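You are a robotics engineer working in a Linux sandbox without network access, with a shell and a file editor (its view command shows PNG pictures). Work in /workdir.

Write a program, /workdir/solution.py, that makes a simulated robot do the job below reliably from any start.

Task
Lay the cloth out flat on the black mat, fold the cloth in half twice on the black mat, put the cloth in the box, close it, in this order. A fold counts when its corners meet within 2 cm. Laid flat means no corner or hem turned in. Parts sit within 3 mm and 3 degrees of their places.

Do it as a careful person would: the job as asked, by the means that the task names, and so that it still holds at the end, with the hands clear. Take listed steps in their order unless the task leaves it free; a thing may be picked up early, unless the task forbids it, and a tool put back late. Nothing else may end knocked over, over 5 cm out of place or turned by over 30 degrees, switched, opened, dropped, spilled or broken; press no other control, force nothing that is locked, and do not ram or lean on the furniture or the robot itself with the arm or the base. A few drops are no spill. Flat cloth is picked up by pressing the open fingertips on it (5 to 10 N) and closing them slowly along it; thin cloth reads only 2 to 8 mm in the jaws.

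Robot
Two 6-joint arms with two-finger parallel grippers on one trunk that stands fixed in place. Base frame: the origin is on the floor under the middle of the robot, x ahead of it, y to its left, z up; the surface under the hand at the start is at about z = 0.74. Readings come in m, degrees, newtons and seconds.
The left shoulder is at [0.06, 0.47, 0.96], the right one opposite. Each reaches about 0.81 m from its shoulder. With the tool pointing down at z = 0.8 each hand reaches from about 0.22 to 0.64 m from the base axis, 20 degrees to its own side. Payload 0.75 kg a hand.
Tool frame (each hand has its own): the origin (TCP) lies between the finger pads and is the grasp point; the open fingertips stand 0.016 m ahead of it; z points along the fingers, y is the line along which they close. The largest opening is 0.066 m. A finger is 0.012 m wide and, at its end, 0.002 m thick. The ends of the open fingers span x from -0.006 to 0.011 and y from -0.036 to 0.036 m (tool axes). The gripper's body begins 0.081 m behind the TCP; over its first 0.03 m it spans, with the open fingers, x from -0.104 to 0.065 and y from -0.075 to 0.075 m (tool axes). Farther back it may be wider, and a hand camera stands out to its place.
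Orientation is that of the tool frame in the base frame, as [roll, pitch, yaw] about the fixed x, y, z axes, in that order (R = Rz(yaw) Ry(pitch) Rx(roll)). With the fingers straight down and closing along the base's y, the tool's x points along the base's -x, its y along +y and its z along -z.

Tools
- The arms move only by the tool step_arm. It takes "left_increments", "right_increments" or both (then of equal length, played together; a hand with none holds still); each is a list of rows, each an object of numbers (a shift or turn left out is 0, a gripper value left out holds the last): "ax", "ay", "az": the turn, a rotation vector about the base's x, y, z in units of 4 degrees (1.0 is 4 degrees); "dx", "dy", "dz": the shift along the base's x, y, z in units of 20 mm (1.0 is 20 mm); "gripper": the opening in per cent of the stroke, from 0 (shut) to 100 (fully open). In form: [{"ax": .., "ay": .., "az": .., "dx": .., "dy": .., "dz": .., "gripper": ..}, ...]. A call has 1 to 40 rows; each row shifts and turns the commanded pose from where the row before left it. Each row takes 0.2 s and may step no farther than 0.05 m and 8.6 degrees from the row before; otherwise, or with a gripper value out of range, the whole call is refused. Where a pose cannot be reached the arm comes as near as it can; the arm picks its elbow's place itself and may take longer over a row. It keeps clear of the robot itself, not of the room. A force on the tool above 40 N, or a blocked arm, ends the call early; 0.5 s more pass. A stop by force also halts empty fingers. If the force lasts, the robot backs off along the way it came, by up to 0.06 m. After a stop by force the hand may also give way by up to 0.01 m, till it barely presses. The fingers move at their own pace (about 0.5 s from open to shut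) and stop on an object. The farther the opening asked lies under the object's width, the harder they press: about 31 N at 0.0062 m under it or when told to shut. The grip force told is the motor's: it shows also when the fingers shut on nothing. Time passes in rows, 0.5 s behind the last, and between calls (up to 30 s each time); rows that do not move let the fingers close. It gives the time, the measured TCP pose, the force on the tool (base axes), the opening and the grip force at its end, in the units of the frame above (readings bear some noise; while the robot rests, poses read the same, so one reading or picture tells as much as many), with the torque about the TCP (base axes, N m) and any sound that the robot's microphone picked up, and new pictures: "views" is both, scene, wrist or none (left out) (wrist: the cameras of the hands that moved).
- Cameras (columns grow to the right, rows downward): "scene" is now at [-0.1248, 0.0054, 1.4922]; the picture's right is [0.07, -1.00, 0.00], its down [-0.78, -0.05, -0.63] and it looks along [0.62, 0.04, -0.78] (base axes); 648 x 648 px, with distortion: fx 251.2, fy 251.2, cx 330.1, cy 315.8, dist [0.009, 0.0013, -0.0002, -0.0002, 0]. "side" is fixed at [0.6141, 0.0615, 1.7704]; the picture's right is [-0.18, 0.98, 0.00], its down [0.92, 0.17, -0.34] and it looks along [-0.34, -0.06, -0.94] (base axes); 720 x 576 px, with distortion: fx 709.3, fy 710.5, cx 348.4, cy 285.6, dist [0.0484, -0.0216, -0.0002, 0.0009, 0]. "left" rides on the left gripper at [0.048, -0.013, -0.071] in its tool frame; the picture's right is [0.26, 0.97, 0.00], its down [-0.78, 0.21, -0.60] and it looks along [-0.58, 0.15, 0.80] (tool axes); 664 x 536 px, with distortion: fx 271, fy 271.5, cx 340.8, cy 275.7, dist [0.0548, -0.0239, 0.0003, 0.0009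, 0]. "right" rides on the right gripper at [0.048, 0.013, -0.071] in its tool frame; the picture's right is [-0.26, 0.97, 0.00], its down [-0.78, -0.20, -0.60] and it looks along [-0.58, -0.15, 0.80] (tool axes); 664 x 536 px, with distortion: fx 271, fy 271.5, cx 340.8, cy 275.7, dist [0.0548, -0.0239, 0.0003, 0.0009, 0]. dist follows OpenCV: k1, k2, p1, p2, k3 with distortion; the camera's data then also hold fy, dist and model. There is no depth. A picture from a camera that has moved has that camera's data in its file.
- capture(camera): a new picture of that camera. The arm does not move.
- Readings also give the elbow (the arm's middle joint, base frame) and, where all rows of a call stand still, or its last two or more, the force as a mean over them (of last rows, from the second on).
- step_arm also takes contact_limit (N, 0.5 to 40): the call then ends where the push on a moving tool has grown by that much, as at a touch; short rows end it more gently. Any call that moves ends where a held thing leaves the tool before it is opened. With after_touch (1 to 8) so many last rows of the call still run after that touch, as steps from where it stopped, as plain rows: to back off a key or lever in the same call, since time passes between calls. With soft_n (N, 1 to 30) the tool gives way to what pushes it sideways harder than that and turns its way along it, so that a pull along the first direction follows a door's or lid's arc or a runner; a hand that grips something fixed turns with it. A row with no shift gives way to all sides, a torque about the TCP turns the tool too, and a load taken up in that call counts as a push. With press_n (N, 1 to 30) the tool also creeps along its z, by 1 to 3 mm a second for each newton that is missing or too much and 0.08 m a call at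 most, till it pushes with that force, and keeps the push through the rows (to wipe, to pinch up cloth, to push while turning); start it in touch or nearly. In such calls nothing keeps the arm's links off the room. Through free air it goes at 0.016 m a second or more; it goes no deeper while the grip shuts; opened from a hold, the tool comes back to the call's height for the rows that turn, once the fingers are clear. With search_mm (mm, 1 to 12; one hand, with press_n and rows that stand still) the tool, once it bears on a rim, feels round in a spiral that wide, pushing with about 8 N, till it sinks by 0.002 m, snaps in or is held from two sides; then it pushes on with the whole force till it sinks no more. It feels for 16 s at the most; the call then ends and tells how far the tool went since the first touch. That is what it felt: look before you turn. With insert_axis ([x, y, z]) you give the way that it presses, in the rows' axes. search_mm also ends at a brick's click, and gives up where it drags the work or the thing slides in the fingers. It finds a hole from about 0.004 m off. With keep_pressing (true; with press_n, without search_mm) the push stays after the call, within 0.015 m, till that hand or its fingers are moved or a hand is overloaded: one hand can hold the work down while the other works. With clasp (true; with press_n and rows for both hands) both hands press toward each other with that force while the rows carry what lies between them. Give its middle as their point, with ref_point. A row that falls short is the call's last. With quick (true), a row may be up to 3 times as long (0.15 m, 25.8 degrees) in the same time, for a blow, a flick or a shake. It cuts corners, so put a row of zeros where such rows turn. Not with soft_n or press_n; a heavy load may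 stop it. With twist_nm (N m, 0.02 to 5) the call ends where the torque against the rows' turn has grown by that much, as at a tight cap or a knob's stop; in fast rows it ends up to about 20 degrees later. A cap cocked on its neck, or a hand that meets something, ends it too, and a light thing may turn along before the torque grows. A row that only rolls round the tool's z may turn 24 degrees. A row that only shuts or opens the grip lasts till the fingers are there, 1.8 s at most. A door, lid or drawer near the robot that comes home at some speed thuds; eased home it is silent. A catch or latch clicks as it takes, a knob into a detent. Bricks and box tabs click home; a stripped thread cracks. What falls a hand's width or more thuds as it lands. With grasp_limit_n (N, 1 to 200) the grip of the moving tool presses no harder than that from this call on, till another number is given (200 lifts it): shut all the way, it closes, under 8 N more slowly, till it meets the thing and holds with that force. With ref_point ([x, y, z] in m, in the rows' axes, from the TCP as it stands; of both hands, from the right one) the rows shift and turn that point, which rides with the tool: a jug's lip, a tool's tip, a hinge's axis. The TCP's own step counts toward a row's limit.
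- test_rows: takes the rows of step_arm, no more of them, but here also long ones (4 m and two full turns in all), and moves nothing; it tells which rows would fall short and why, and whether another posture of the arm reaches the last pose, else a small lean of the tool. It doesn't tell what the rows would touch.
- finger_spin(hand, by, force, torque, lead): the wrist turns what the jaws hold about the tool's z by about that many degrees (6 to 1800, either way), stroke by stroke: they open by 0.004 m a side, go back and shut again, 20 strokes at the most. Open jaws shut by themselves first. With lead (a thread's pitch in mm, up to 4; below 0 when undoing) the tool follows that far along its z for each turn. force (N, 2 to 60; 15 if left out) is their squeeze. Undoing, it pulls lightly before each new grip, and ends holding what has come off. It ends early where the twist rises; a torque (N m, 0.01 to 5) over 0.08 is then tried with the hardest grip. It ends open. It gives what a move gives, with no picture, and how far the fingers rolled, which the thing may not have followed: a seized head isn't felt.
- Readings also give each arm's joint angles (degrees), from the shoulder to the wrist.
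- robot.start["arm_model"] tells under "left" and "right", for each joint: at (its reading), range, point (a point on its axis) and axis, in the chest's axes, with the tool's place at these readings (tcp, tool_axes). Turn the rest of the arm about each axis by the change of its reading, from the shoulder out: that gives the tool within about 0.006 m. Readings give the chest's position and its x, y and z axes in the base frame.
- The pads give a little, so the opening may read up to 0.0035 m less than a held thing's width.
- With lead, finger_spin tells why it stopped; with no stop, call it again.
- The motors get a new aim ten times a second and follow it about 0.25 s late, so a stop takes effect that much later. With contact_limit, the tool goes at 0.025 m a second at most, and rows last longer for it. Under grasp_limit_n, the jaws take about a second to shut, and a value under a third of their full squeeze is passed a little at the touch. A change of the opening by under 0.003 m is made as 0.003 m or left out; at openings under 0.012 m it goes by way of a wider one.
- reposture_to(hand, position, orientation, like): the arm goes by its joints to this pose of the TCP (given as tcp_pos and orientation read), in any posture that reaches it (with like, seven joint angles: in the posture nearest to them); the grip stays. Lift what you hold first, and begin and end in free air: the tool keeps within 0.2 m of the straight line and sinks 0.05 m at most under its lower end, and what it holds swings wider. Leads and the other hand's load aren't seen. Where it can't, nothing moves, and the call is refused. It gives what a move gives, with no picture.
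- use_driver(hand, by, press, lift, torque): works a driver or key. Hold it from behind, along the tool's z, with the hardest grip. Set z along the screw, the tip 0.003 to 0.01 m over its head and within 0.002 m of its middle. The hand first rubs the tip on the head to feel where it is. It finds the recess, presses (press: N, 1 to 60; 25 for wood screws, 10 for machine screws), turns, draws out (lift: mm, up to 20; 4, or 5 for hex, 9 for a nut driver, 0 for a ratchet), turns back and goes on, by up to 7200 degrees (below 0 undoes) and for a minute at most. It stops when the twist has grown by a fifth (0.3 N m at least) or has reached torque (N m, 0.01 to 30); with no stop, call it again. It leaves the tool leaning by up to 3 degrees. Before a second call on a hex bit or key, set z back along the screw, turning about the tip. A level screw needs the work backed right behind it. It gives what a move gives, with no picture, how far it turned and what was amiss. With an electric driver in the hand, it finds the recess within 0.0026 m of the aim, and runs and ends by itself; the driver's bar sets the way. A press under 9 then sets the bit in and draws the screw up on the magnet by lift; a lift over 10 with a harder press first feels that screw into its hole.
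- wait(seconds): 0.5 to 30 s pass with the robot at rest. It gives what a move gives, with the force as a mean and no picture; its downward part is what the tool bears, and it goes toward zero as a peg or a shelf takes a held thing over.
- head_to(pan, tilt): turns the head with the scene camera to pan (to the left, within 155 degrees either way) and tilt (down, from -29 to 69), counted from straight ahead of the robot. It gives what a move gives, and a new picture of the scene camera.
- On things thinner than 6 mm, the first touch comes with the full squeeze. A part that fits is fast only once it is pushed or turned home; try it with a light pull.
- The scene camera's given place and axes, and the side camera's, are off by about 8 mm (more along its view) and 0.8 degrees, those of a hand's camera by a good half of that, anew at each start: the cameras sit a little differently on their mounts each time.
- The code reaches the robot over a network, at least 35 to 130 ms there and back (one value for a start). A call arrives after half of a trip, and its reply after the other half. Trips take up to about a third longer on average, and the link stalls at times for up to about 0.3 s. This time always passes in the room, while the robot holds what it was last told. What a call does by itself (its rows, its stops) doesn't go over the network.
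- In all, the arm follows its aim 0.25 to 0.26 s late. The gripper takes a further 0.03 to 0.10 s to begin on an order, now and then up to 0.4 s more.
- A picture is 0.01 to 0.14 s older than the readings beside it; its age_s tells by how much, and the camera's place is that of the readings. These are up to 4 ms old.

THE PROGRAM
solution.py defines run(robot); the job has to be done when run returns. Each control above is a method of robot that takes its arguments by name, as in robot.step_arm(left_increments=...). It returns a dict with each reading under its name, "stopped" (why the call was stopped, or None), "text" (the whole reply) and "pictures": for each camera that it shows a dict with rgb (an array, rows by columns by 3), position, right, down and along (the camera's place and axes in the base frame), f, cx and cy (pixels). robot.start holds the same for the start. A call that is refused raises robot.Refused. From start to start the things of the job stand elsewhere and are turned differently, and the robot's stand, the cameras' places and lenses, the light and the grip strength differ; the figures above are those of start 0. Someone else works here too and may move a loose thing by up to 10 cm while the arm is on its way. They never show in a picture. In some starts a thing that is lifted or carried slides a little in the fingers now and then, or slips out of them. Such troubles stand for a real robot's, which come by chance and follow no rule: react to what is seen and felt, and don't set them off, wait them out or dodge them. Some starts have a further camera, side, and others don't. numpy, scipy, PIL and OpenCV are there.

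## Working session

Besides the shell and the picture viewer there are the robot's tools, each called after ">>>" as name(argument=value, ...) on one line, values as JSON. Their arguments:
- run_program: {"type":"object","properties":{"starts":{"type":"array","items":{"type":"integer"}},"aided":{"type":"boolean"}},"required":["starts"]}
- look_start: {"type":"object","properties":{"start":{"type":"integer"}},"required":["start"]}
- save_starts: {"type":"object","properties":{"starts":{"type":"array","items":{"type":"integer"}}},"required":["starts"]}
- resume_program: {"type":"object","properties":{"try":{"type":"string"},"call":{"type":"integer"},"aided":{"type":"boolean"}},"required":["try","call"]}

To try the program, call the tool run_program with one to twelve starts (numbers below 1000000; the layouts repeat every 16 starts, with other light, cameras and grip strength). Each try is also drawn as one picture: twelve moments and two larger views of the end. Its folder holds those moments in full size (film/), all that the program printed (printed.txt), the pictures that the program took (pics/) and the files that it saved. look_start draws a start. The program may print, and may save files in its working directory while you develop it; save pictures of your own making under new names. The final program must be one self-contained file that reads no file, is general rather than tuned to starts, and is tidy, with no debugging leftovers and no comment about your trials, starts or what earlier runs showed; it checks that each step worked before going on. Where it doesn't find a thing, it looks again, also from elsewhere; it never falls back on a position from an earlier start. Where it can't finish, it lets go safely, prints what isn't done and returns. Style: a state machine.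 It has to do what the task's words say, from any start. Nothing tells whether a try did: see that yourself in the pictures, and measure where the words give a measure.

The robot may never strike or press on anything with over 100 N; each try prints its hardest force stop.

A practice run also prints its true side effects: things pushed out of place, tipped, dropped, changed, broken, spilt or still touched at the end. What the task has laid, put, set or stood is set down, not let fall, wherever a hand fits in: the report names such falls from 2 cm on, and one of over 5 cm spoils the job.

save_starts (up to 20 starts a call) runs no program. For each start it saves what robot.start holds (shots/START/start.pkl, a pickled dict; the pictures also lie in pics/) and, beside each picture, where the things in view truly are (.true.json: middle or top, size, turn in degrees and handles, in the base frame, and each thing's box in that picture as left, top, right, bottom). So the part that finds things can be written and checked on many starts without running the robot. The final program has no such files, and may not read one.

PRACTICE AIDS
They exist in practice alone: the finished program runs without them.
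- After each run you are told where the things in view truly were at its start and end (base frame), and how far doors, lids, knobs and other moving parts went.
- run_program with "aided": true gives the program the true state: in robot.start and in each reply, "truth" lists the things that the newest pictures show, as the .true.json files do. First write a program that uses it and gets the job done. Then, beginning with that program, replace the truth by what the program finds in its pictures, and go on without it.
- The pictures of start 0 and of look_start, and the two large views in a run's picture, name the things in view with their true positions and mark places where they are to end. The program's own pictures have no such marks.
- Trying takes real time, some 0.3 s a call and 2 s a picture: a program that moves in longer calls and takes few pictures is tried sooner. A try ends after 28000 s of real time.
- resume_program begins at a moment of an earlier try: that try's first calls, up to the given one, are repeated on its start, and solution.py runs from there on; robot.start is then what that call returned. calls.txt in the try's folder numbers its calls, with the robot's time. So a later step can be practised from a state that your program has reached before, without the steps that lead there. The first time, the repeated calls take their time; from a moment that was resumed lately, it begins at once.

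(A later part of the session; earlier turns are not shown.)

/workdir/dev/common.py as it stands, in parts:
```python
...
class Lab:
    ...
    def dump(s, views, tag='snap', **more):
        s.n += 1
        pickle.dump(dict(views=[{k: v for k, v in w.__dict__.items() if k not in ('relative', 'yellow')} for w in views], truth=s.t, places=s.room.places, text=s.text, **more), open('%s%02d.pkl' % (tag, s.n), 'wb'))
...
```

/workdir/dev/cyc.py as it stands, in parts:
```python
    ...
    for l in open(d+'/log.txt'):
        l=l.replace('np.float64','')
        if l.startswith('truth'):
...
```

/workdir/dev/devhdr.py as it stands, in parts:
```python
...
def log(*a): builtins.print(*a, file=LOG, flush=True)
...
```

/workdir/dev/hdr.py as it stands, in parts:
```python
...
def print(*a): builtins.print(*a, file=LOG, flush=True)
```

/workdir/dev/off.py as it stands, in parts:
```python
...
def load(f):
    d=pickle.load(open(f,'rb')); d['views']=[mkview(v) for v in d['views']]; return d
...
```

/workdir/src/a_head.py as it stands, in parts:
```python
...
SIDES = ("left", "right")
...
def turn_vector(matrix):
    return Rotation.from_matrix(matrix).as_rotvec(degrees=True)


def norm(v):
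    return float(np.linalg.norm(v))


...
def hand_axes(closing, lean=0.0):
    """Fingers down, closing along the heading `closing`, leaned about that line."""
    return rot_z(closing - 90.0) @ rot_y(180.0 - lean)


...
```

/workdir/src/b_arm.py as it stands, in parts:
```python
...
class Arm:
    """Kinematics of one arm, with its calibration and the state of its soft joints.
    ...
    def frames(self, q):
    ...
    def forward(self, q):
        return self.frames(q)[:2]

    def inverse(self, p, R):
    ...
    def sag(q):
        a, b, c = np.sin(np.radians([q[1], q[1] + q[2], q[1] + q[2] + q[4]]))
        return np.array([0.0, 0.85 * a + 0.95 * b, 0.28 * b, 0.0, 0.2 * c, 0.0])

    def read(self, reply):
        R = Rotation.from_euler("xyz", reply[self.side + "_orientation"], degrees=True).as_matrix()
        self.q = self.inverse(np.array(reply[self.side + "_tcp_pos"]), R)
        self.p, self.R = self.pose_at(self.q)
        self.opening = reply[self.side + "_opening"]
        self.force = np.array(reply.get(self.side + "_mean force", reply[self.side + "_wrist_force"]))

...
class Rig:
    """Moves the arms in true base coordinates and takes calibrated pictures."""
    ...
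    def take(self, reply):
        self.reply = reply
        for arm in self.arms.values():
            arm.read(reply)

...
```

View /workdir/view/m.png

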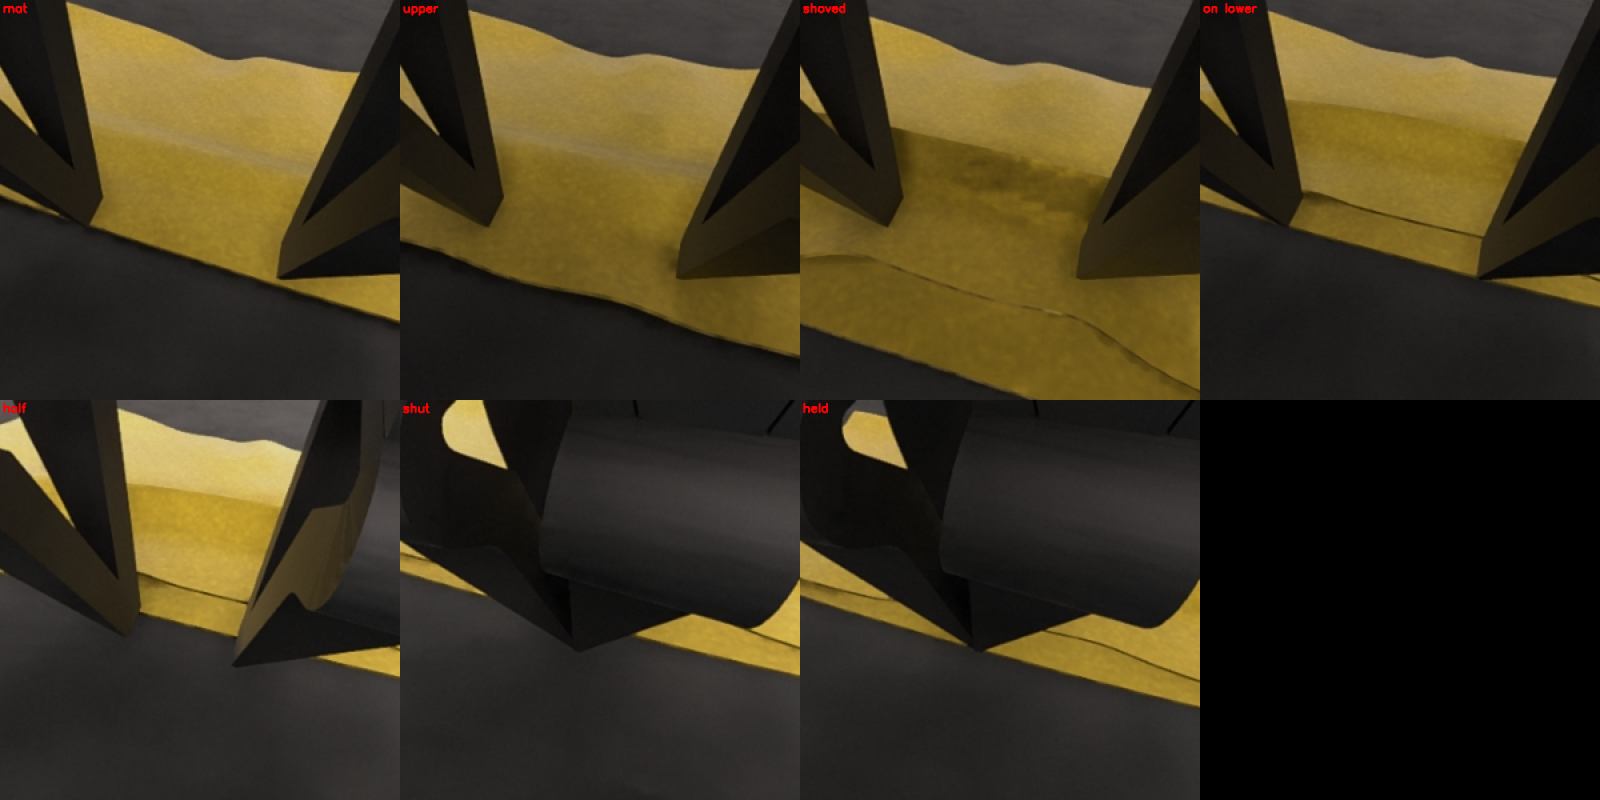

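```bash
cd /workdir; cat dev/devhdr.py; wc -l runs/071_start13/trace.txt; sed -n 10,70p runs/071_start13/trace.txt | cut -c1-260
```

```text
import pickle, builtins, time as _time
np.set_printoptions(precision=4, suppress=True, linewidth=170)
LOG = open("log.txt", "w")
def log(*a): builtins.print(*a, file=LOG, flush=True)
def thing(r, n):
    t = [t for t in r.get('truth', []) if t['name'] == n]
    return t[0] if t else None
import sys
TRACE = open("trace.txt", "w")
def trace_call(rig, rows):
    f = sys._getframe(2); names = []
    while f and f.f_code.co_name != 'run' and len(names) < 6: names.append(f.f_code.co_name); f = f.f_back
    builtins.print('%.1f' % rig.reply['time'], len(next(iter(rows.values()))), '<'.join(names), *['%s %s o%.4f f%s' % (k[0], tip_of((a.p, a.R)).round(3), a.opening, a.force.round()) for k, a in rig.arms.items() if k + '_increments' in rows], rig.stopped or '', file=TRACE, flush=True)
61 runs/071_start13/trace.txt
401.3 2 touch_down<touch<twice<guard l [ 0.286 -0.021  0.744] o0.0518 f[ 1.  3. 17.] 
402.3 2 follow<go<touch<twice<guard l [ 0.285 -0.018  0.749] o0.0522 f[ 2. -8. -3.] 
403.3 2 follow<go<settle<touch_down<touch<twice l [ 0.289 -0.025  0.759] o0.0522 f[ 0.  1. -4.] 
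404.3 2 follow<go<settle<touch_down<touch<twice l [ 0.289 -0.024  0.759] o0.0522 f[ 1. -4. -3.] 
405.7 4 follow<go<touch_down<touch<twice<guard l [ 0.288 -0.028  0.752] o0.0522 f[-2.  9.  2.] 
406.7 2 touch_down<touch<twice<guard l [ 0.283 -0.026  0.744] o0.0522 f[-2.  5.  5.] 
407.6 2 touch_down<touch<twice<guard l [ 0.283 -0.026  0.744] o0.0525 f[-1.  6. 11.] 
408.6 2 follow<go<touch<twice<guard l [ 0.283 -0.027  0.751] o0.0522 f[ 0.  0. -3.] 
409.6 2 follow<go<settle<touch_down<touch<twice l [ 0.291 -0.021  0.758] o0.0522 f[ 3. -9. -3.] 
411.0 4 follow<go<touch_down<touch<twice<guard l [ 0.294 -0.024  0.756] o0.0522 f[-2.  5.  3.] 
412.0 2 touch_down<touch<twice<guard l [ 0.29  -0.023  0.752] o0.0522 f[-1.  5.  2.] 
413.0 2 touch_down<touch<twice<guard l [ 0.286 -0.022  0.747] o0.0522 f[-2.  5.  2.] 
414.0 2 touch_down<touch<twice<guard l [ 0.282 -0.022  0.744] o0.0522 f[-2.  3.  5.] 
415.0 2 touch_down<touch<twice<guard l [ 0.282 -0.022  0.744] o0.0522 f[0. 2. 8.] 
416.0 2 follow<go<touch<twice<guard l [ 0.283 -0.023  0.762] o0.0522 f[  4. -10.  -3.] 
417.1 2 follow<go<twice<guard l [ 0.284 -0.024  0.773] o0.0522 f[ 3. -7. -3.] 
418.3 3 follow<go<settle<touch_down<twice<guard l [ 0.305 -0.022  0.764] o0.0522 f[-3.  7.  2.] 
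419.3 2 follow<go<settle<touch_down<twice<guard l [ 0.306 -0.022  0.758] o0.0522 f[-4.  7.  3.] 
420.8 4 follow<go<touch_down<twice<guard l [ 0.307 -0.024  0.747] o0.0522 f[-3.  8.  6.] 
421.8 2 touch_down<twice<guard l [ 0.307 -0.025  0.747] o0.0518 f[-1. 11. 16.] 
422.9 2 touch_down<twice<guard l [ 0.307 -0.026  0.747] o0.0514 f[-2. 10. 12.] 
423.7 1 shove<twice<guard l [ 0.309 -0.029  0.747] o0.0518 f[-6. 11. 10.] 
424.5 1 shove<twice<guard l [ 0.311 -0.03   0.747] o0.0518 f[-7. 10. 10.] 
425.2 1 shove<twice<guard l [ 0.318 -0.029  0.747] o0.0522 f[-6.  6.  9.] 
426.0 1 shove<twice<guard l [ 0.325 -0.027  0.747] o0.0522 f[-6.  4. 10.] 
426.8 1 shove<twice<guard l [ 0.327 -0.025  0.747] o0.0518 f[  2. -12.   7.] 
427.8 2 touch_down<twice<guard l [ 0.327 -0.025  0.747] o0.0518 f[ 1. -4.  4.] 
429.0 2 follow<go<twice<guard l [ 0.325 -0.021  0.749] o0.0522 f[ 2. -7. -4.] 
430.2 3 follow<go<settle<touch_down<touch<twice l [ 0.3   -0.024  0.76 ] o0.0522 f[  4. -10.  -3.] 
431.2 2 follow<go<settle<touch_down<touch<twice l [ 0.297 -0.022  0.758] o0.0522 f[  3. -10.  -3.] 
432.6 4 follow<go<touch_down<touch<twice<guard l [ 0.298 -0.027  0.755] o0.0522 f[-2.  8.  2.] 
433.6 2 touch_down<touch<twice<guard l [ 0.293 -0.026  0.749] o0.0522 f[-2.  7.  2.] 
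434.6 2 touch_down<touch<twice<guard l [ 0.288 -0.025  0.744] o0.0522 f[-1.  3.  3.] 
435.6 2 touch_down<touch<twice<guard l [ 0.288 -0.025  0.744] o0.0522 f[-0.  4.  8.] 
436.6 2 follow<go<touch<twice<guard l [ 0.289 -0.028  0.759] o0.0522 f[ 2. -7. -3.] 
437.8 2 follow<go<settle<touch_down<touch<twice l [ 0.303 -0.02   0.757] o0.0522 f[ 1. -4. -3.] 
438.7 2 follow<go<settle<touch_down<touch<twice l [ 0.306 -0.023  0.763] o0.0522 f[-3.  7.  1.] 
440.3 5 follow<go<touch_down<touch<twice<guard l [ 0.305 -0.02   0.747] o0.0522 f[ 0. -1.  2.] 
441.4 2 touch_down<touch<twice<guard l [ 0.305 -0.019  0.746] o0.0522 f[ 4. -7. 17.] 
442.4 2 touch_down<touch<twice<guard l [ 0.305 -0.019  0.746] o0.0522 f[ 4. -6. 16.] 
443.3 2 follow<go<touch<twice<guard l [ 0.305 -0.016  0.753] o0.0522 f[ 0.  1. -4.] 
444.3 2 follow<go<settle<touch_down<touch<twice l [ 0.301 -0.023  0.758] o0.0522 f[-2.  4. -0.] 
445.7 4 follow<go<touch_down<touch<twice<guard l [ 0.299 -0.025  0.752] o0.0522 f[-2.  7.  2.] 
446.8 2 touch_down<touch<twice<guard l [ 0.293 -0.024  0.747] o0.0522 f[ 1. -1.  3.] 
447.8 2 touch_down<touch<twice<guard l [ 0.29  -0.023  0.744] o0.0522 f[ 2. -1.  9.] 
448.8 2 touch_down<touch<twice<guard l [ 0.29  -0.023  0.744] o0.0522 f[ 3. -4. 12.] 
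449.8 2 follow<go<touch<twice<guard l [ 0.29  -0.022  0.755] o0.0522 f[ 3. -9. -3.] 
450.9 2 shut<twice<guard l [ 0.284 -0.017  0.75 ] o0.0289 f[ 2. -6. -1.] 
452.0 2 shut<twice<guard l [ 0.283 -0.017  0.75 ] o0.0000 f[-1.  2. -1.] 
453.3 3 follow<keep_going<twice<guard l [ 0.283 -0.016  0.763] o0.0000 f[ 2. -9. -4.] 
455.1 4 let_go<twice<guard l [ 0.283 -0.015  0.764] o0.0400 f[ 2. -6. -3.] 
456.9 6 follow<keep_going<lift_off<let_go<twice<guard l [ 0.283 -0.018  0.865] o0.0400 f[-1. -1. -4.] 
```

```bash
cd /workdir; sed -n '300,304p' runs/071_start13/calls.txt | cut -c1-400; cat dev/off.py; cat dev/mk.sh; sed -n 1,60p dev/t_model.py
```

```text
300 421.8 s step_arm
301 421.8 s capture
302 422.9 s step_arm
303 423.7 s step_arm
304 424.5 s step_arm
import sys,glob,os,pickle,io,builtins
src=''.join(open(f).read() for f in sorted(glob.glob('/workdir/src/[a-y]_*.py')))
exec(src)
np.set_printoptions(precision=4, suppress=True, linewidth=170)
log=print
def mkview(d):
    v=View.__new__(View); v.__dict__.update(d); return v
def load(f):
    d=pickle.load(open(f,'rb')); d['views']=[mkview(v) for v in d['views']]; return d
def thing(r, n):
    t = [t for t in r.get('truth', []) if t['name'] == n]
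    return t[0] if t else None
def state(f):
    st=pickle.load(open(f,'rb')); rig=Rig.__new__(Rig); rig.arms={}; rig.scene_error=st['scene']; rig.stopped=None
    for s,d in st['arms'].items():
        a=Arm.__new__(Arm); a.__dict__.update(d); rig.arms[s]=a
    room=Room(rig); room.places=st['places']; return rig,room
_c=open('/workdir/dev/common.py').read()
exec(_c[_c.index('def topview'):_c.index('SHOTS = []')]); exec(_c[_c.index('def mosaic'):_c.index('class Lab')])
def grid(ims,cols,out='/workdir/view/m.png'):
    ims=list(ims)
    while len(ims)%cols: ims.append(np.zeros_like(ims[0]))
    cv2.imwrite(out,np.vstack([np.hstack(ims[i:i+cols]) for i in range(0,len(ims),cols)]))
#!/bin/bash
cd /workdir; cat src/[a-y]_*.py dev/devhdr.py dev/common.py "$@" > solution.py; python3 -m py_compile solution.py && echo built
exec(open('/workdir/dev/off.py').read())
groups={'off':[1.2,.8,.8,2,2,2],'mount':[4,4,7,.5,.5,.5],'base':[8,8,8],'tilt':[.5,.5],'len':[3,3],'grav':[1,1,1,1],'scale':[1]*6,'place':[.4,.4,.3]*2,'size':[1,1,1,1]}
for run in sys.argv[1:]:
    D=pickle.load(open(run+'/views.pkl','rb')); rig=Rig(FakeRobot(D['start']))
    T={k:np.r_[thing(D['start'],n)['centre'][:2],thing(D['start'],n)['yaw']] for k,n in (('lid','box lid'),('box','cloth box'))}
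    for side in SIDES:
        a=rig.arms[side]; S=[(k,mkview(d)) for k,d in D['views'] if d['name']==side]; sh=a.shoulder.copy(); L=(a.upper,a.fore)
        def model(use,x):
            P={g:np.zeros(len(v)) for g,v in groups.items()}; i=0
            for g in use: n=len(groups[g]); P[g]=x[i:i+n]*groups[g]; i+=n
            return P
        def tool(P,q):
            s1,s2,s3=np.sin(np.radians([q[1],q[1]+q[2],q[1]+q[2]+q[4]])); g=P['grav']
            a.upper,a.fore=L[0]+P['len'][0]/1000,L[1]+P['len'][1]/1000
            p,R=a.forward(q+P['off']+[0,g[0]*s1+g[1]*s2,g[2]*s2,0,g[3]*s3,0]+P['scale']*(q-[0,20,80,0,60,0])/57.3)
            B=turn([*P['tilt'],0]); return sh+P['base']/1000+B@(p-sh),B@R
        def pose(P,v):
            p,R=tool(P,v.q); m=a.given_mount
            return p+R@(m[0]+m[1]@P['mount'][:3]/1000),R@m[1]@turn(P['mount'][3:])
        def blocks(P):
            B={}
            for j,k in enumerate(('lid','box')):
                b=block(k,T[k]+P['place'][3*j:3*j+3]*[.001,.001,1]); c=b.mean(0); b[:,:2]+=(b-c)[:,:2]/0.108*P['size'][2*j]/1000; b[:,2]+=P['size'][2*j+1]/1000; B[k]=b
            return B
        def errs(use,x):
            P=model(use,x); B=blocks(P); return [misfit(pose(P,v),B[k],e,v.f) for (k,v),e in zip(S,E)]
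        def solve(use,x,sc):
            n=sum(len(groups[g]) for g in use); x=np.r_[x,np.zeros(n-len(x))]
            return least_squares(lambda x:np.concatenate(errs(use,x)+[x*0.7]),x,loss='cauchy',f_scale=sc,max_nfev=25).x
        E=[lock_on(v,k,T[k])[::2] for k,v in S]; use=['off','mount','place','base']; x=solve(use,solve(use,[],10),2)
        for reach in (7,4):
            P=model(use,x); B=blocks(P); E=[trace(v,score_image(v,k),B[k],reach,pose(P,v))[::2] for k,v in S]; x=solve(use,x,.8)
        print(run,side)
        for extra in ([],['base'],['grav'],['len'],['tilt'],['scale'],['size'],['base','size','grav']):
            use=['off','mount','place']+extra; y=solve(use,solve(use,x[:18],3),.8); P=model(use,y); e=np.concatenate(errs(use,y))
            tz=[(lambda p,R:(p+np.array([[u,0,0.016] for u in(-0.006,0.006)])@R.T)[:,2].min())(*tool(P,q)) for s,q in D['touches'] if s==side]
            print('  %.3f'%np.sqrt(np.mean(np.minimum(e**2,2))),extra,np.concatenate([P[g] for g in extra] or [[]]).round(1),'off',P['off'].round(1),'pl',P['place'].round(1),'tz',((np.array(tz)-.74)*1000).round(1))
```

```bash
cd /workdir; cat > dev/e45.py <<'E'
def run(robot):
    rig = Rig(robot); D = []; rnd = np.random.default_rng(1)
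    cmd = {s: a.forward(a.q) for s, a in rig.arms.items()}
    def move(goals):
        n = max(1, math.ceil(max(max(norm(goals[s][0] - cmd[s][0]) / 0.03, norm(turn_vector(goals[s][1] @ cmd[s][1].T)) / 7) for s in goals)))
        rows = {}
        for s, (p, R) in goals.items():
            d, w = (p - cmd[s][0]) / n / 0.02, turn_vector(R @ cmd[s][1].T) / n / 4
            rows[s + '_increments'] = [dict(zip(("dx", "dy", "dz", "ax", "ay", "az"), map(float, np.r_[d, w])))] * n + [{}]
            cmd[s] = (p, R)
        r = robot.step_arm(**rows); rig.take(r)
        D.append({s: dict(aim=a.inverse(*cmd[s]), q=a.q.copy(), f=r[s + '_wrist_force'], t=r[s + '_wrist_torque'], n=n) for s, a in rig.arms.items()})
        if r['stopped']: log(r['stopped'])
        return r
    for pl, pr in (((0.29, -0.02, 0.88), (0.30, -0.40, 0.92)), ((0.42, 0.16, 0.88), (0.42, -0.17, 0.88)), ((0.30, 0.40, 0.92), (0.44, -0.02, 0.88))):
        base = {'left': (np.array(pl), hand_axes(90, 15)), 'right': (np.array(pr), hand_axes(90, 6))}
        for s in ('right', 'left') if pl[1] < 0 else ('left', 'right'): r = move({s: base[s]})
        for k in range(30):
            goals = {}
            for s, a in rig.arms.items():
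                q0 = a.inverse(*base[s]); q = a.inverse(*cmd[s])
                dq = rnd.normal(0, 1, 6) * [0.4, 1.0, 0.8, 0.4, 0.5, 0.4] + (q0 - q) * 0.25
                if k % 5 in (1, 2): dq = 0.5 * (q - D[-2][s]['aim'])
                goals[s] = a.forward(q + dq)
            r = move(goals)
    log(r['text'])
    pickle.dump((D, {s: (a.shoulder, a.upper, a.fore, a.hand) for s, a in rig.arms.items()}), open('fr.pkl', 'wb'))
E
dev/mk.sh dev/e45.py
```

```text
built
```

>>> run_program(starts=[13,24,0,7], aided=true)

```text
start 13: the program ran to its end; ended at 105 s after 96 calls; force stops 0; side effects: none; picture: runs/072_start13/film.png
truly, at the start (base frame, m): cloth middle [0.499, -0.037, 0.764], its own corners [[0.409, 0.034, 0.741], [0.478, -0.05, 0.741], [0.505, -0.149, 0.741], [0.538, 0.042, 0.741]], 21% lying open; black mat top [0.533, -0.02, 0.74], turned -90.0 degrees; box top [0.517, 0.269, 0.744], turned -167.0 degrees; cloth box middle [0.517, 0.269, 0.77], turned -167.0 degrees; box lid middle [0.633, -0.274, 0.759], turned 101.0 degrees
truly, at the end (base frame, m): cloth middle [0.499, -0.037, 0.764], its own corners [[0.409, 0.034, 0.741], [0.478, -0.05, 0.741], [0.505, -0.149, 0.741], [0.538, 0.042, 0.741]], 21% lying open; black mat top [0.533, -0.02, 0.74], turned -90.0 degrees; box top [0.517, 0.269, 0.744], turned -167.0 degrees; cloth box middle [0.517, 0.269, 0.77], turned -167.0 degrees; box lid middle [0.633, -0.274, 0.759], turned 101.0 degrees

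start 24: the program ran to its end; ended at 106 s after 96 calls; force stops 0; side effects: none; picture: runs/072_start24/film.png
truly, at the start (base frame, m): cloth middle [0.515, 0.004, 0.765], its own corners [[0.417, 0.065, 0.741], [0.496, -0.016, 0.741], [0.524, -0.073, 0.741], [0.528, 0.066, 0.741]], 20% lying open; black mat top [0.533, -0.02, 0.74], turned -90.0 degrees; box top [0.467, 0.376, 0.744], turned -169.0 degrees; cloth box middle [0.467, 0.376, 0.77], turned -169.0 degrees; box lid middle [0.484, -0.312, 0.759], turned 31.0 degrees
truly, at the end (base frame, m): cloth middle [0.515, 0.004, 0.765], its own corners [[0.417, 0.065, 0.741], [0.496, -0.016, 0.741], [0.524, -0.073, 0.741], [0.528, 0.066, 0.741]], 20% lying open; box top [0.467, 0.376, 0.744], turned -169.0 degrees; cloth box middle [0.467, 0.376, 0.77], turned -169.0 degrees; box lid middle [0.484, -0.312, 0.759], turned 31.0 degrees

start 0: the program ran to its end; ended at 103 s after 96 calls; force stops 0; side effects: none; picture: runs/072_start0/film.png
truly, at the start (base frame, m): cloth middle [0.454, 0.008, 0.764], its own corners [[0.368, 0.081, 0.741], [0.45, -0.004, 0.741], [0.454, -0.095, 0.751], [0.493, 0.087, 0.741]], 21% lying open; box top [0.416, 0.294, 0.744], turned -4.0 degrees; cloth box middle [0.416, 0.294, 0.77], turned -4.0 degrees; box lid middle [0.383, -0.254, 0.759], turned 94.0 degrees
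truly, at the end (base frame, m): cloth middle [0.454, 0.008, 0.764], its own corners [[0.368, 0.081, 0.741], [0.45, -0.004, 0.741], [0.454, -0.095, 0.751], [0.493, 0.087, 0.741]], 21% lying open; box top [0.416, 0.294, 0.744], turned -4.0 degrees; cloth box middle [0.416, 0.294, 0.77], turned -4.0 degrees; box lid middle [0.383, -0.254, 0.759], turned 94.0 degrees; swabs carton middle [0.723, 0.483, 0.845], turned -92.0 degrees

start 7: the program ran to its end; ended at 102 s after 96 calls; force stops 0; side effects: none; picture: runs/072_start7/film.png
truly, at the start (base frame, m): cloth middle [0.44, -0.002, 0.765], its own corners [[0.339, 0.046, 0.741], [0.424, -0.017, 0.741], [0.452, -0.08, 0.758], [0.436, 0.087, 0.741]], 22% lying open; black mat top [0.483, -0.02, 0.74], turned -90.0 degrees; box top [0.452, 0.231, 0.744], turned 157.0 degrees; cloth box middle [0.452, 0.231, 0.77], turned 157.0 degrees; box lid middle [0.443, -0.403, 0.759], turned -180.0 degrees
truly, at the end (base frame, m): cloth middle [0.44, -0.002, 0.765], its own corners [[0.339, 0.046, 0.741], [0.424, -0.017, 0.741], [0.452, -0.08, 0.758], [0.436, 0.087, 0.741]], 22% lying open; black mat top [0.483, -0.02, 0.74], turned -90.0 degrees; box top [0.452, 0.231, 0.744], turned 157.0 degrees; cloth box middle [0.452, 0.231, 0.77], turned 157.0 degrees; box lid middle [0.443, -0.403, 0.759], turned -180.0 degrees; swabs carton middle [0.723, 0.433, 0.845], turned -92.0 degrees; polish carton middle [0.723, 0.427, 0.775], turned -90.0 degrees
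```

```bash
cd /workdir; tail -n 30 runs/072_start13/log.txt | cut -c1-400; cat > dev/t_fr.py <<'E'
exec(open('/workdir/dev/off.py').read())
from PIL import Image, ImageDraw
runs=sys.argv[1:]; W=300; im=np.full((W*len(runs)*2//2+0,W*6,3),255,np.uint8); rows=[]
for r in runs:
    D,geo=pickle.load(open('/workdir/runs/%s/fr.pkl'%r,'rb'))
    for s in SIDES:
        row=np.full((200,W*6,3),255,np.uint8)
        aim=np.array([d[s]['aim'] for d in D]); q=np.array([d[s]['q'] for d in D]); e=aim-q+np.array([Arm.sag(x) for x in q]); dq=np.diff(q,axis=0,prepend=q[:1])
        for j in range(6):
            sc=[150,40,80,150,150,150][j]
            for y in (-Arm.BAND[j],0,Arm.BAND[j]): cv2.line(row,(W*j,int(100-y*sc)),(W*j+W-8,int(100-y*sc)),(200,200,200),1)
            for k in range(len(D)):
                c=(0,0,255) if dq[k,j]>0.03 else (255,0,0) if dq[k,j]<-0.03 else (0,0,0)
                cv2.circle(row,(W*j+3*k,int(100-e[k,j]*sc)),2,c,-1)
        rows.append(row)
cv2.imwrite('/workdir/view/m.png',np.vstack(rows))
E
python3 dev/t_fr.py 072_start13 072_start24 072_start0 072_start7
```

```text
time: 104.9
left_tcp_pos: [0.3009, 0.4017, 0.9199]
left_orientation: [-179.2, 15.1, -179.0]
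left_wrist_force: [2.6, 0.3, 0.6]
left_wrist_torque: [-0.01, -0.04, 0.0]
left_opening: 0.0659
left_grip_force: 0.1
left_joint angles: [19.3, -22.8, 0.0, 142.1, -6.0, 46.4, 23.8]
left_elbow: [0.002, 0.4901, 1.2599]
right_tcp_pos: [0.44, -0.0277, 0.8724]
right_orientation: [-179.6, 4.8, 179.5]
right_wrist_force: [-4.0, -5.2, 0.2]
right_wrist_torque: [0.15, -0.08, 0.0]
right_opening: 0.0659
right_grip_force: 0.0
right_joint angles: [50.7, 52.6, 0.0, 41.9, -4.0, 82.8, 51.6]
right_elbow: [0.234, -0.2579, 1.0949]
left joints allow a turn about the tool's z of: [200.0, -150.0]
right joints allow a turn about the tool's z of: [120.0, -220.0]
chest position: [-0.0003, 0.0, 0.9599]
chest axes: [[1.0, 0.0, 0.0], [0.0, 1.0, 0.0], [0.0, 0.0, 1.0]]
head pan, tilt: [-2.0, 53.7]
```

View /workdir/view/m.png

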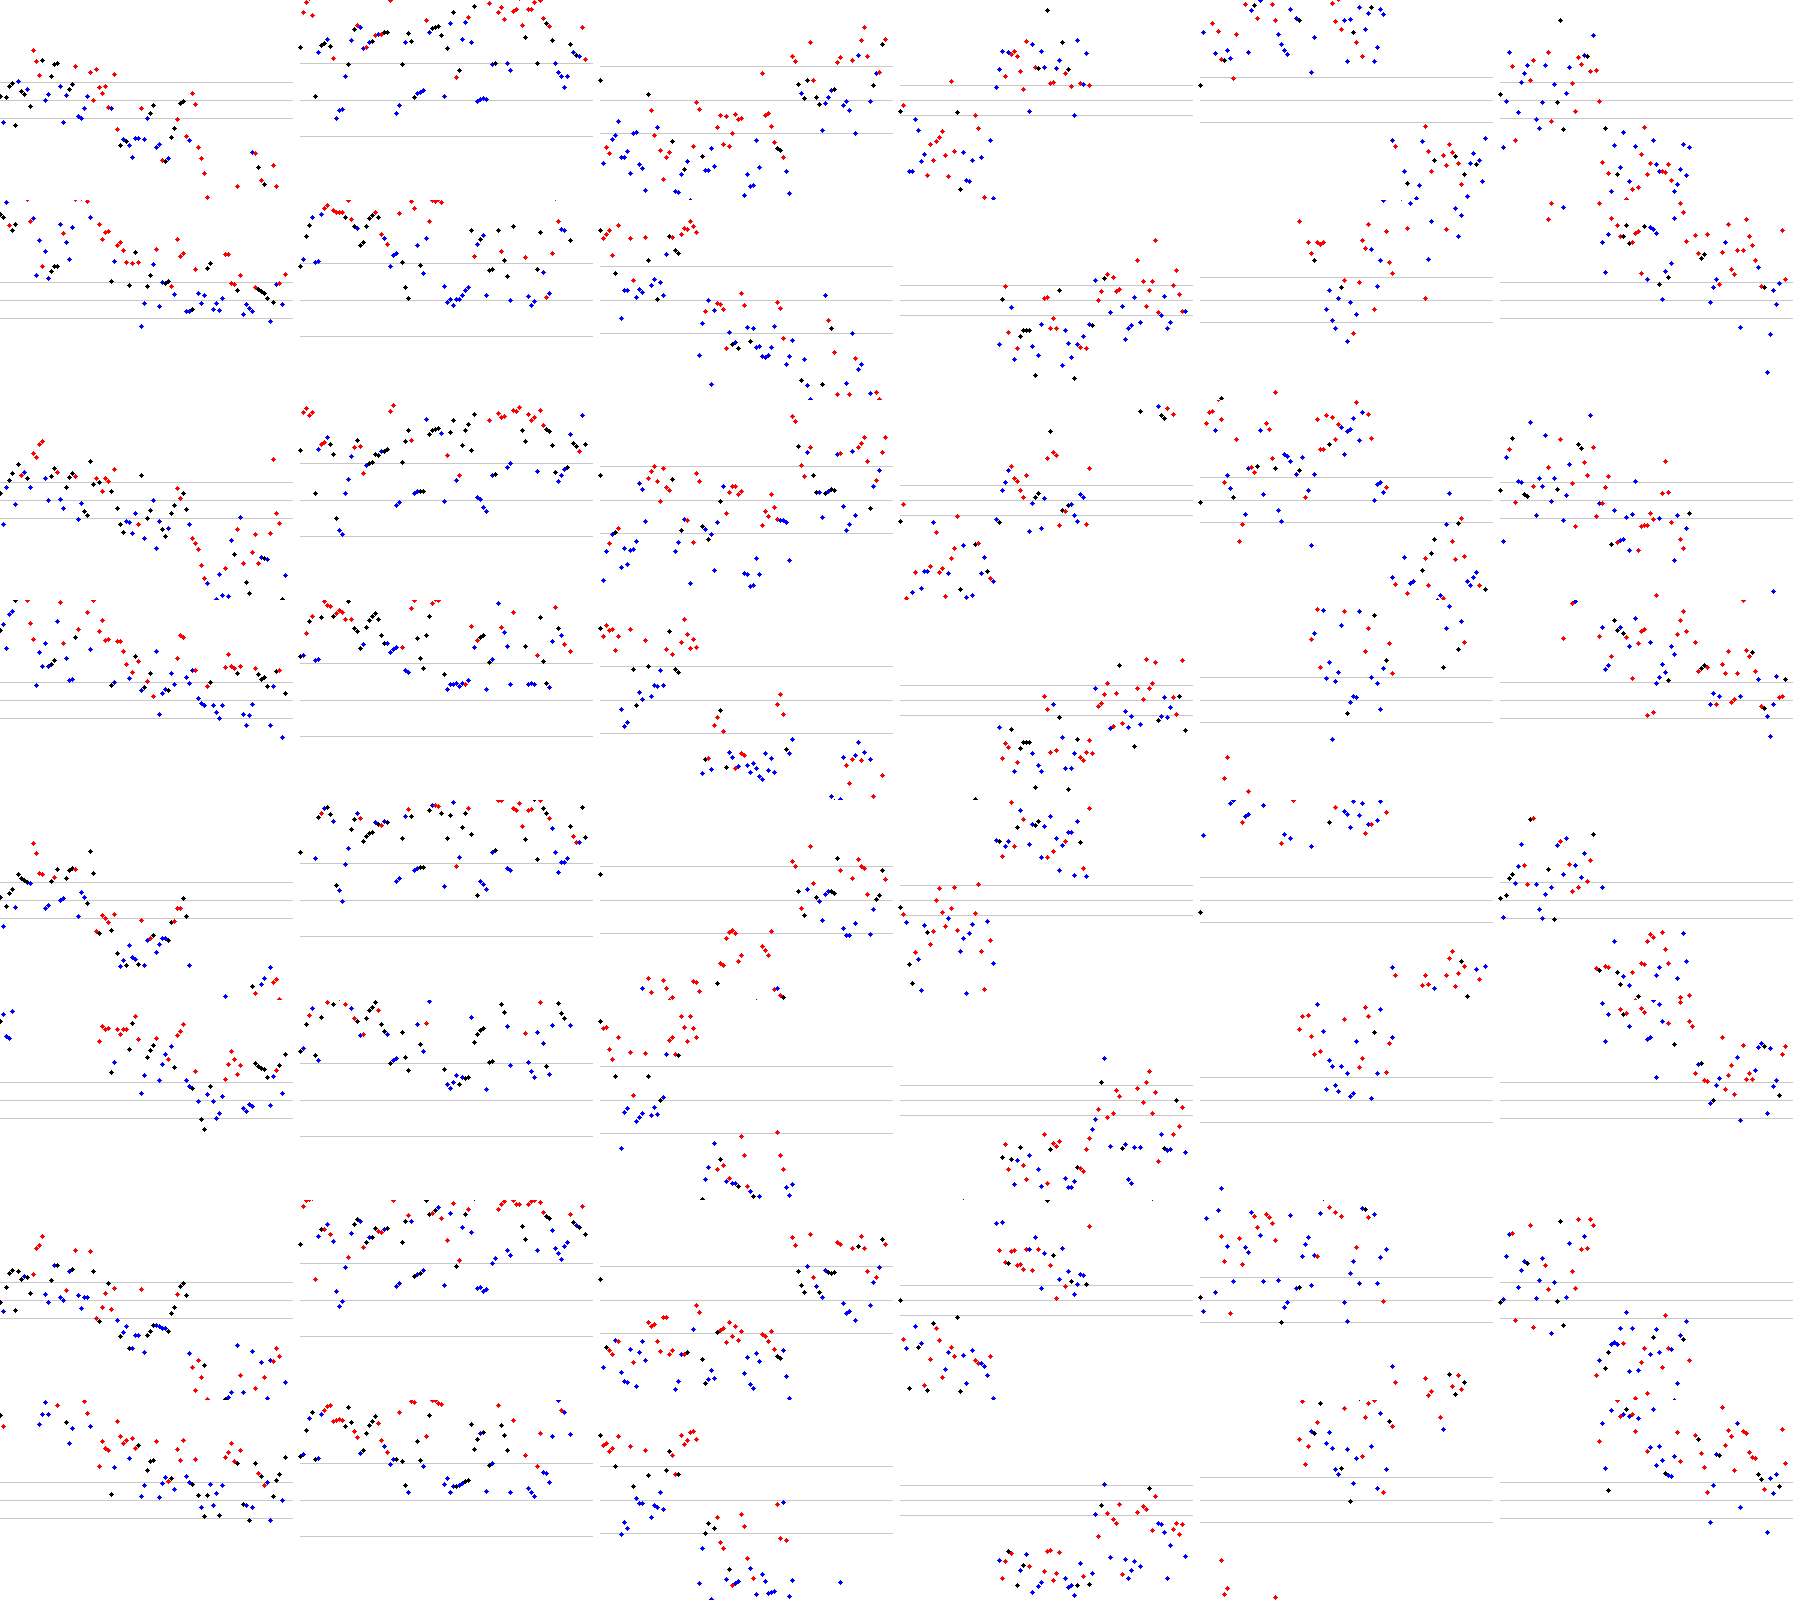

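```bash
cd /workdir; cat > dev/t_fr.py <<'E'
exec(open('/workdir/dev/off.py').read())
runs=sys.argv[1:]; W=300; rows=[]
for r in runs:
    D,geo=pickle.load(open('/workdir/runs/%s/fr.pkl'%r,'rb'))
    for s in SIDES:
        a=Arm.__new__(Arm); a.shoulder,a.upper,a.fore,a.hand=geo[s]
        row=np.full((200,W*6,3),255,np.uint8)
        aim=np.array([d[s]['aim'] for d in D]); q=np.array([d[s]['q'] for d in D]); dq=np.diff(q,axis=0,prepend=q[:1]); T=[]
        for d in D:
            p,R,axes,pts=a.frames(d[s]['q']); T.append(-np.einsum('ij,ij->i',np.cross(p-pts,d[s]['f'])+d[s]['t'],axes))
        T=np.array(T); e=aim-q; de=np.diff(e,axis=0); dT=np.diff(T,axis=0); ok=np.array([d[s]['n']==1 for d in D])[1:]
        print(r,s,'slope',[(round(np.polyfit(dT[ok,j],de[ok,j],1)[0],2),round(np.std(de[ok,j]-np.polyval(np.polyfit(dT[ok,j],de[ok,j],1),dT[ok,j])),2)) for j in range(6)])
        for j in range(6):
            sc=[200,18,35,500,350,1000][j]
            cv2.line(row,(W*j,100),(W*j+W-8,100),(200,200,200),1)
            for k in range(len(D)):
                c=(0,0,255) if dq[k,j]>0.08 else (255,0,0) if dq[k,j]<-0.08 else (0,0,0)
                cv2.circle(row,(W*j+3*k,int(100-T[k,j]*sc)),2,c,-1)
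        rows.append(row)
cv2.imwrite('/workdir/view/m.png',np.vstack(rows))
E
python3 dev/t_fr.py 072_start13 072_start24 072_start0 072_start7 | sed 's/np.float64//g'
```

```text
072_start13 left slope [((0.06), (0.18)), ((0.6), (0.62)), ((0.19), (0.28)), ((0.61), (0.23)), ((0.05), (0.22)), ((0.19), (0.3))]
072_start13 right slope [((0.1), (0.16)), ((-0.03), (0.69)), ((0.12), (0.39)), ((0.3), (0.16)), ((0.05), (0.32)), ((3.25), (0.23))]
072_start24 left slope [((0.08), (0.16)), ((0.36), (0.68)), ((0.2), (0.19)), ((0.4), (0.19)), ((0.04), (0.23)), ((1.54), (0.26))]
072_start24 right slope [((0.12), (0.16)), ((0.12), (0.63)), ((0.11), (0.4)), ((0.41), (0.16)), ((0.07), (0.34)), ((-0.04), (0.22))]
072_start0 left slope [((0.03), (0.15)), ((0.41), (0.7)), ((0.16), (0.22)), ((0.22), (0.23)), ((0.08), (0.23)), ((-0.31), (0.28))]
072_start0 right slope [((0.09), (0.14)), ((0.16), (0.67)), ((0.09), (0.37)), ((0.36), (0.18)), ((0.11), (0.27)), ((0.13), (0.25))]
072_start7 left slope [((0.07), (0.17)), ((0.46), (0.63)), ((0.16), (0.24)), ((0.45), (0.22)), ((0.03), (0.27)), ((1.01), (0.32))]
072_start7 right slope [((0.08), (0.17)), ((0.09), (0.65)), ((0.13), (0.35)), ((0.22), (0.17)), ((0.07), (0.32)), ((2.52), (0.22))]
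```

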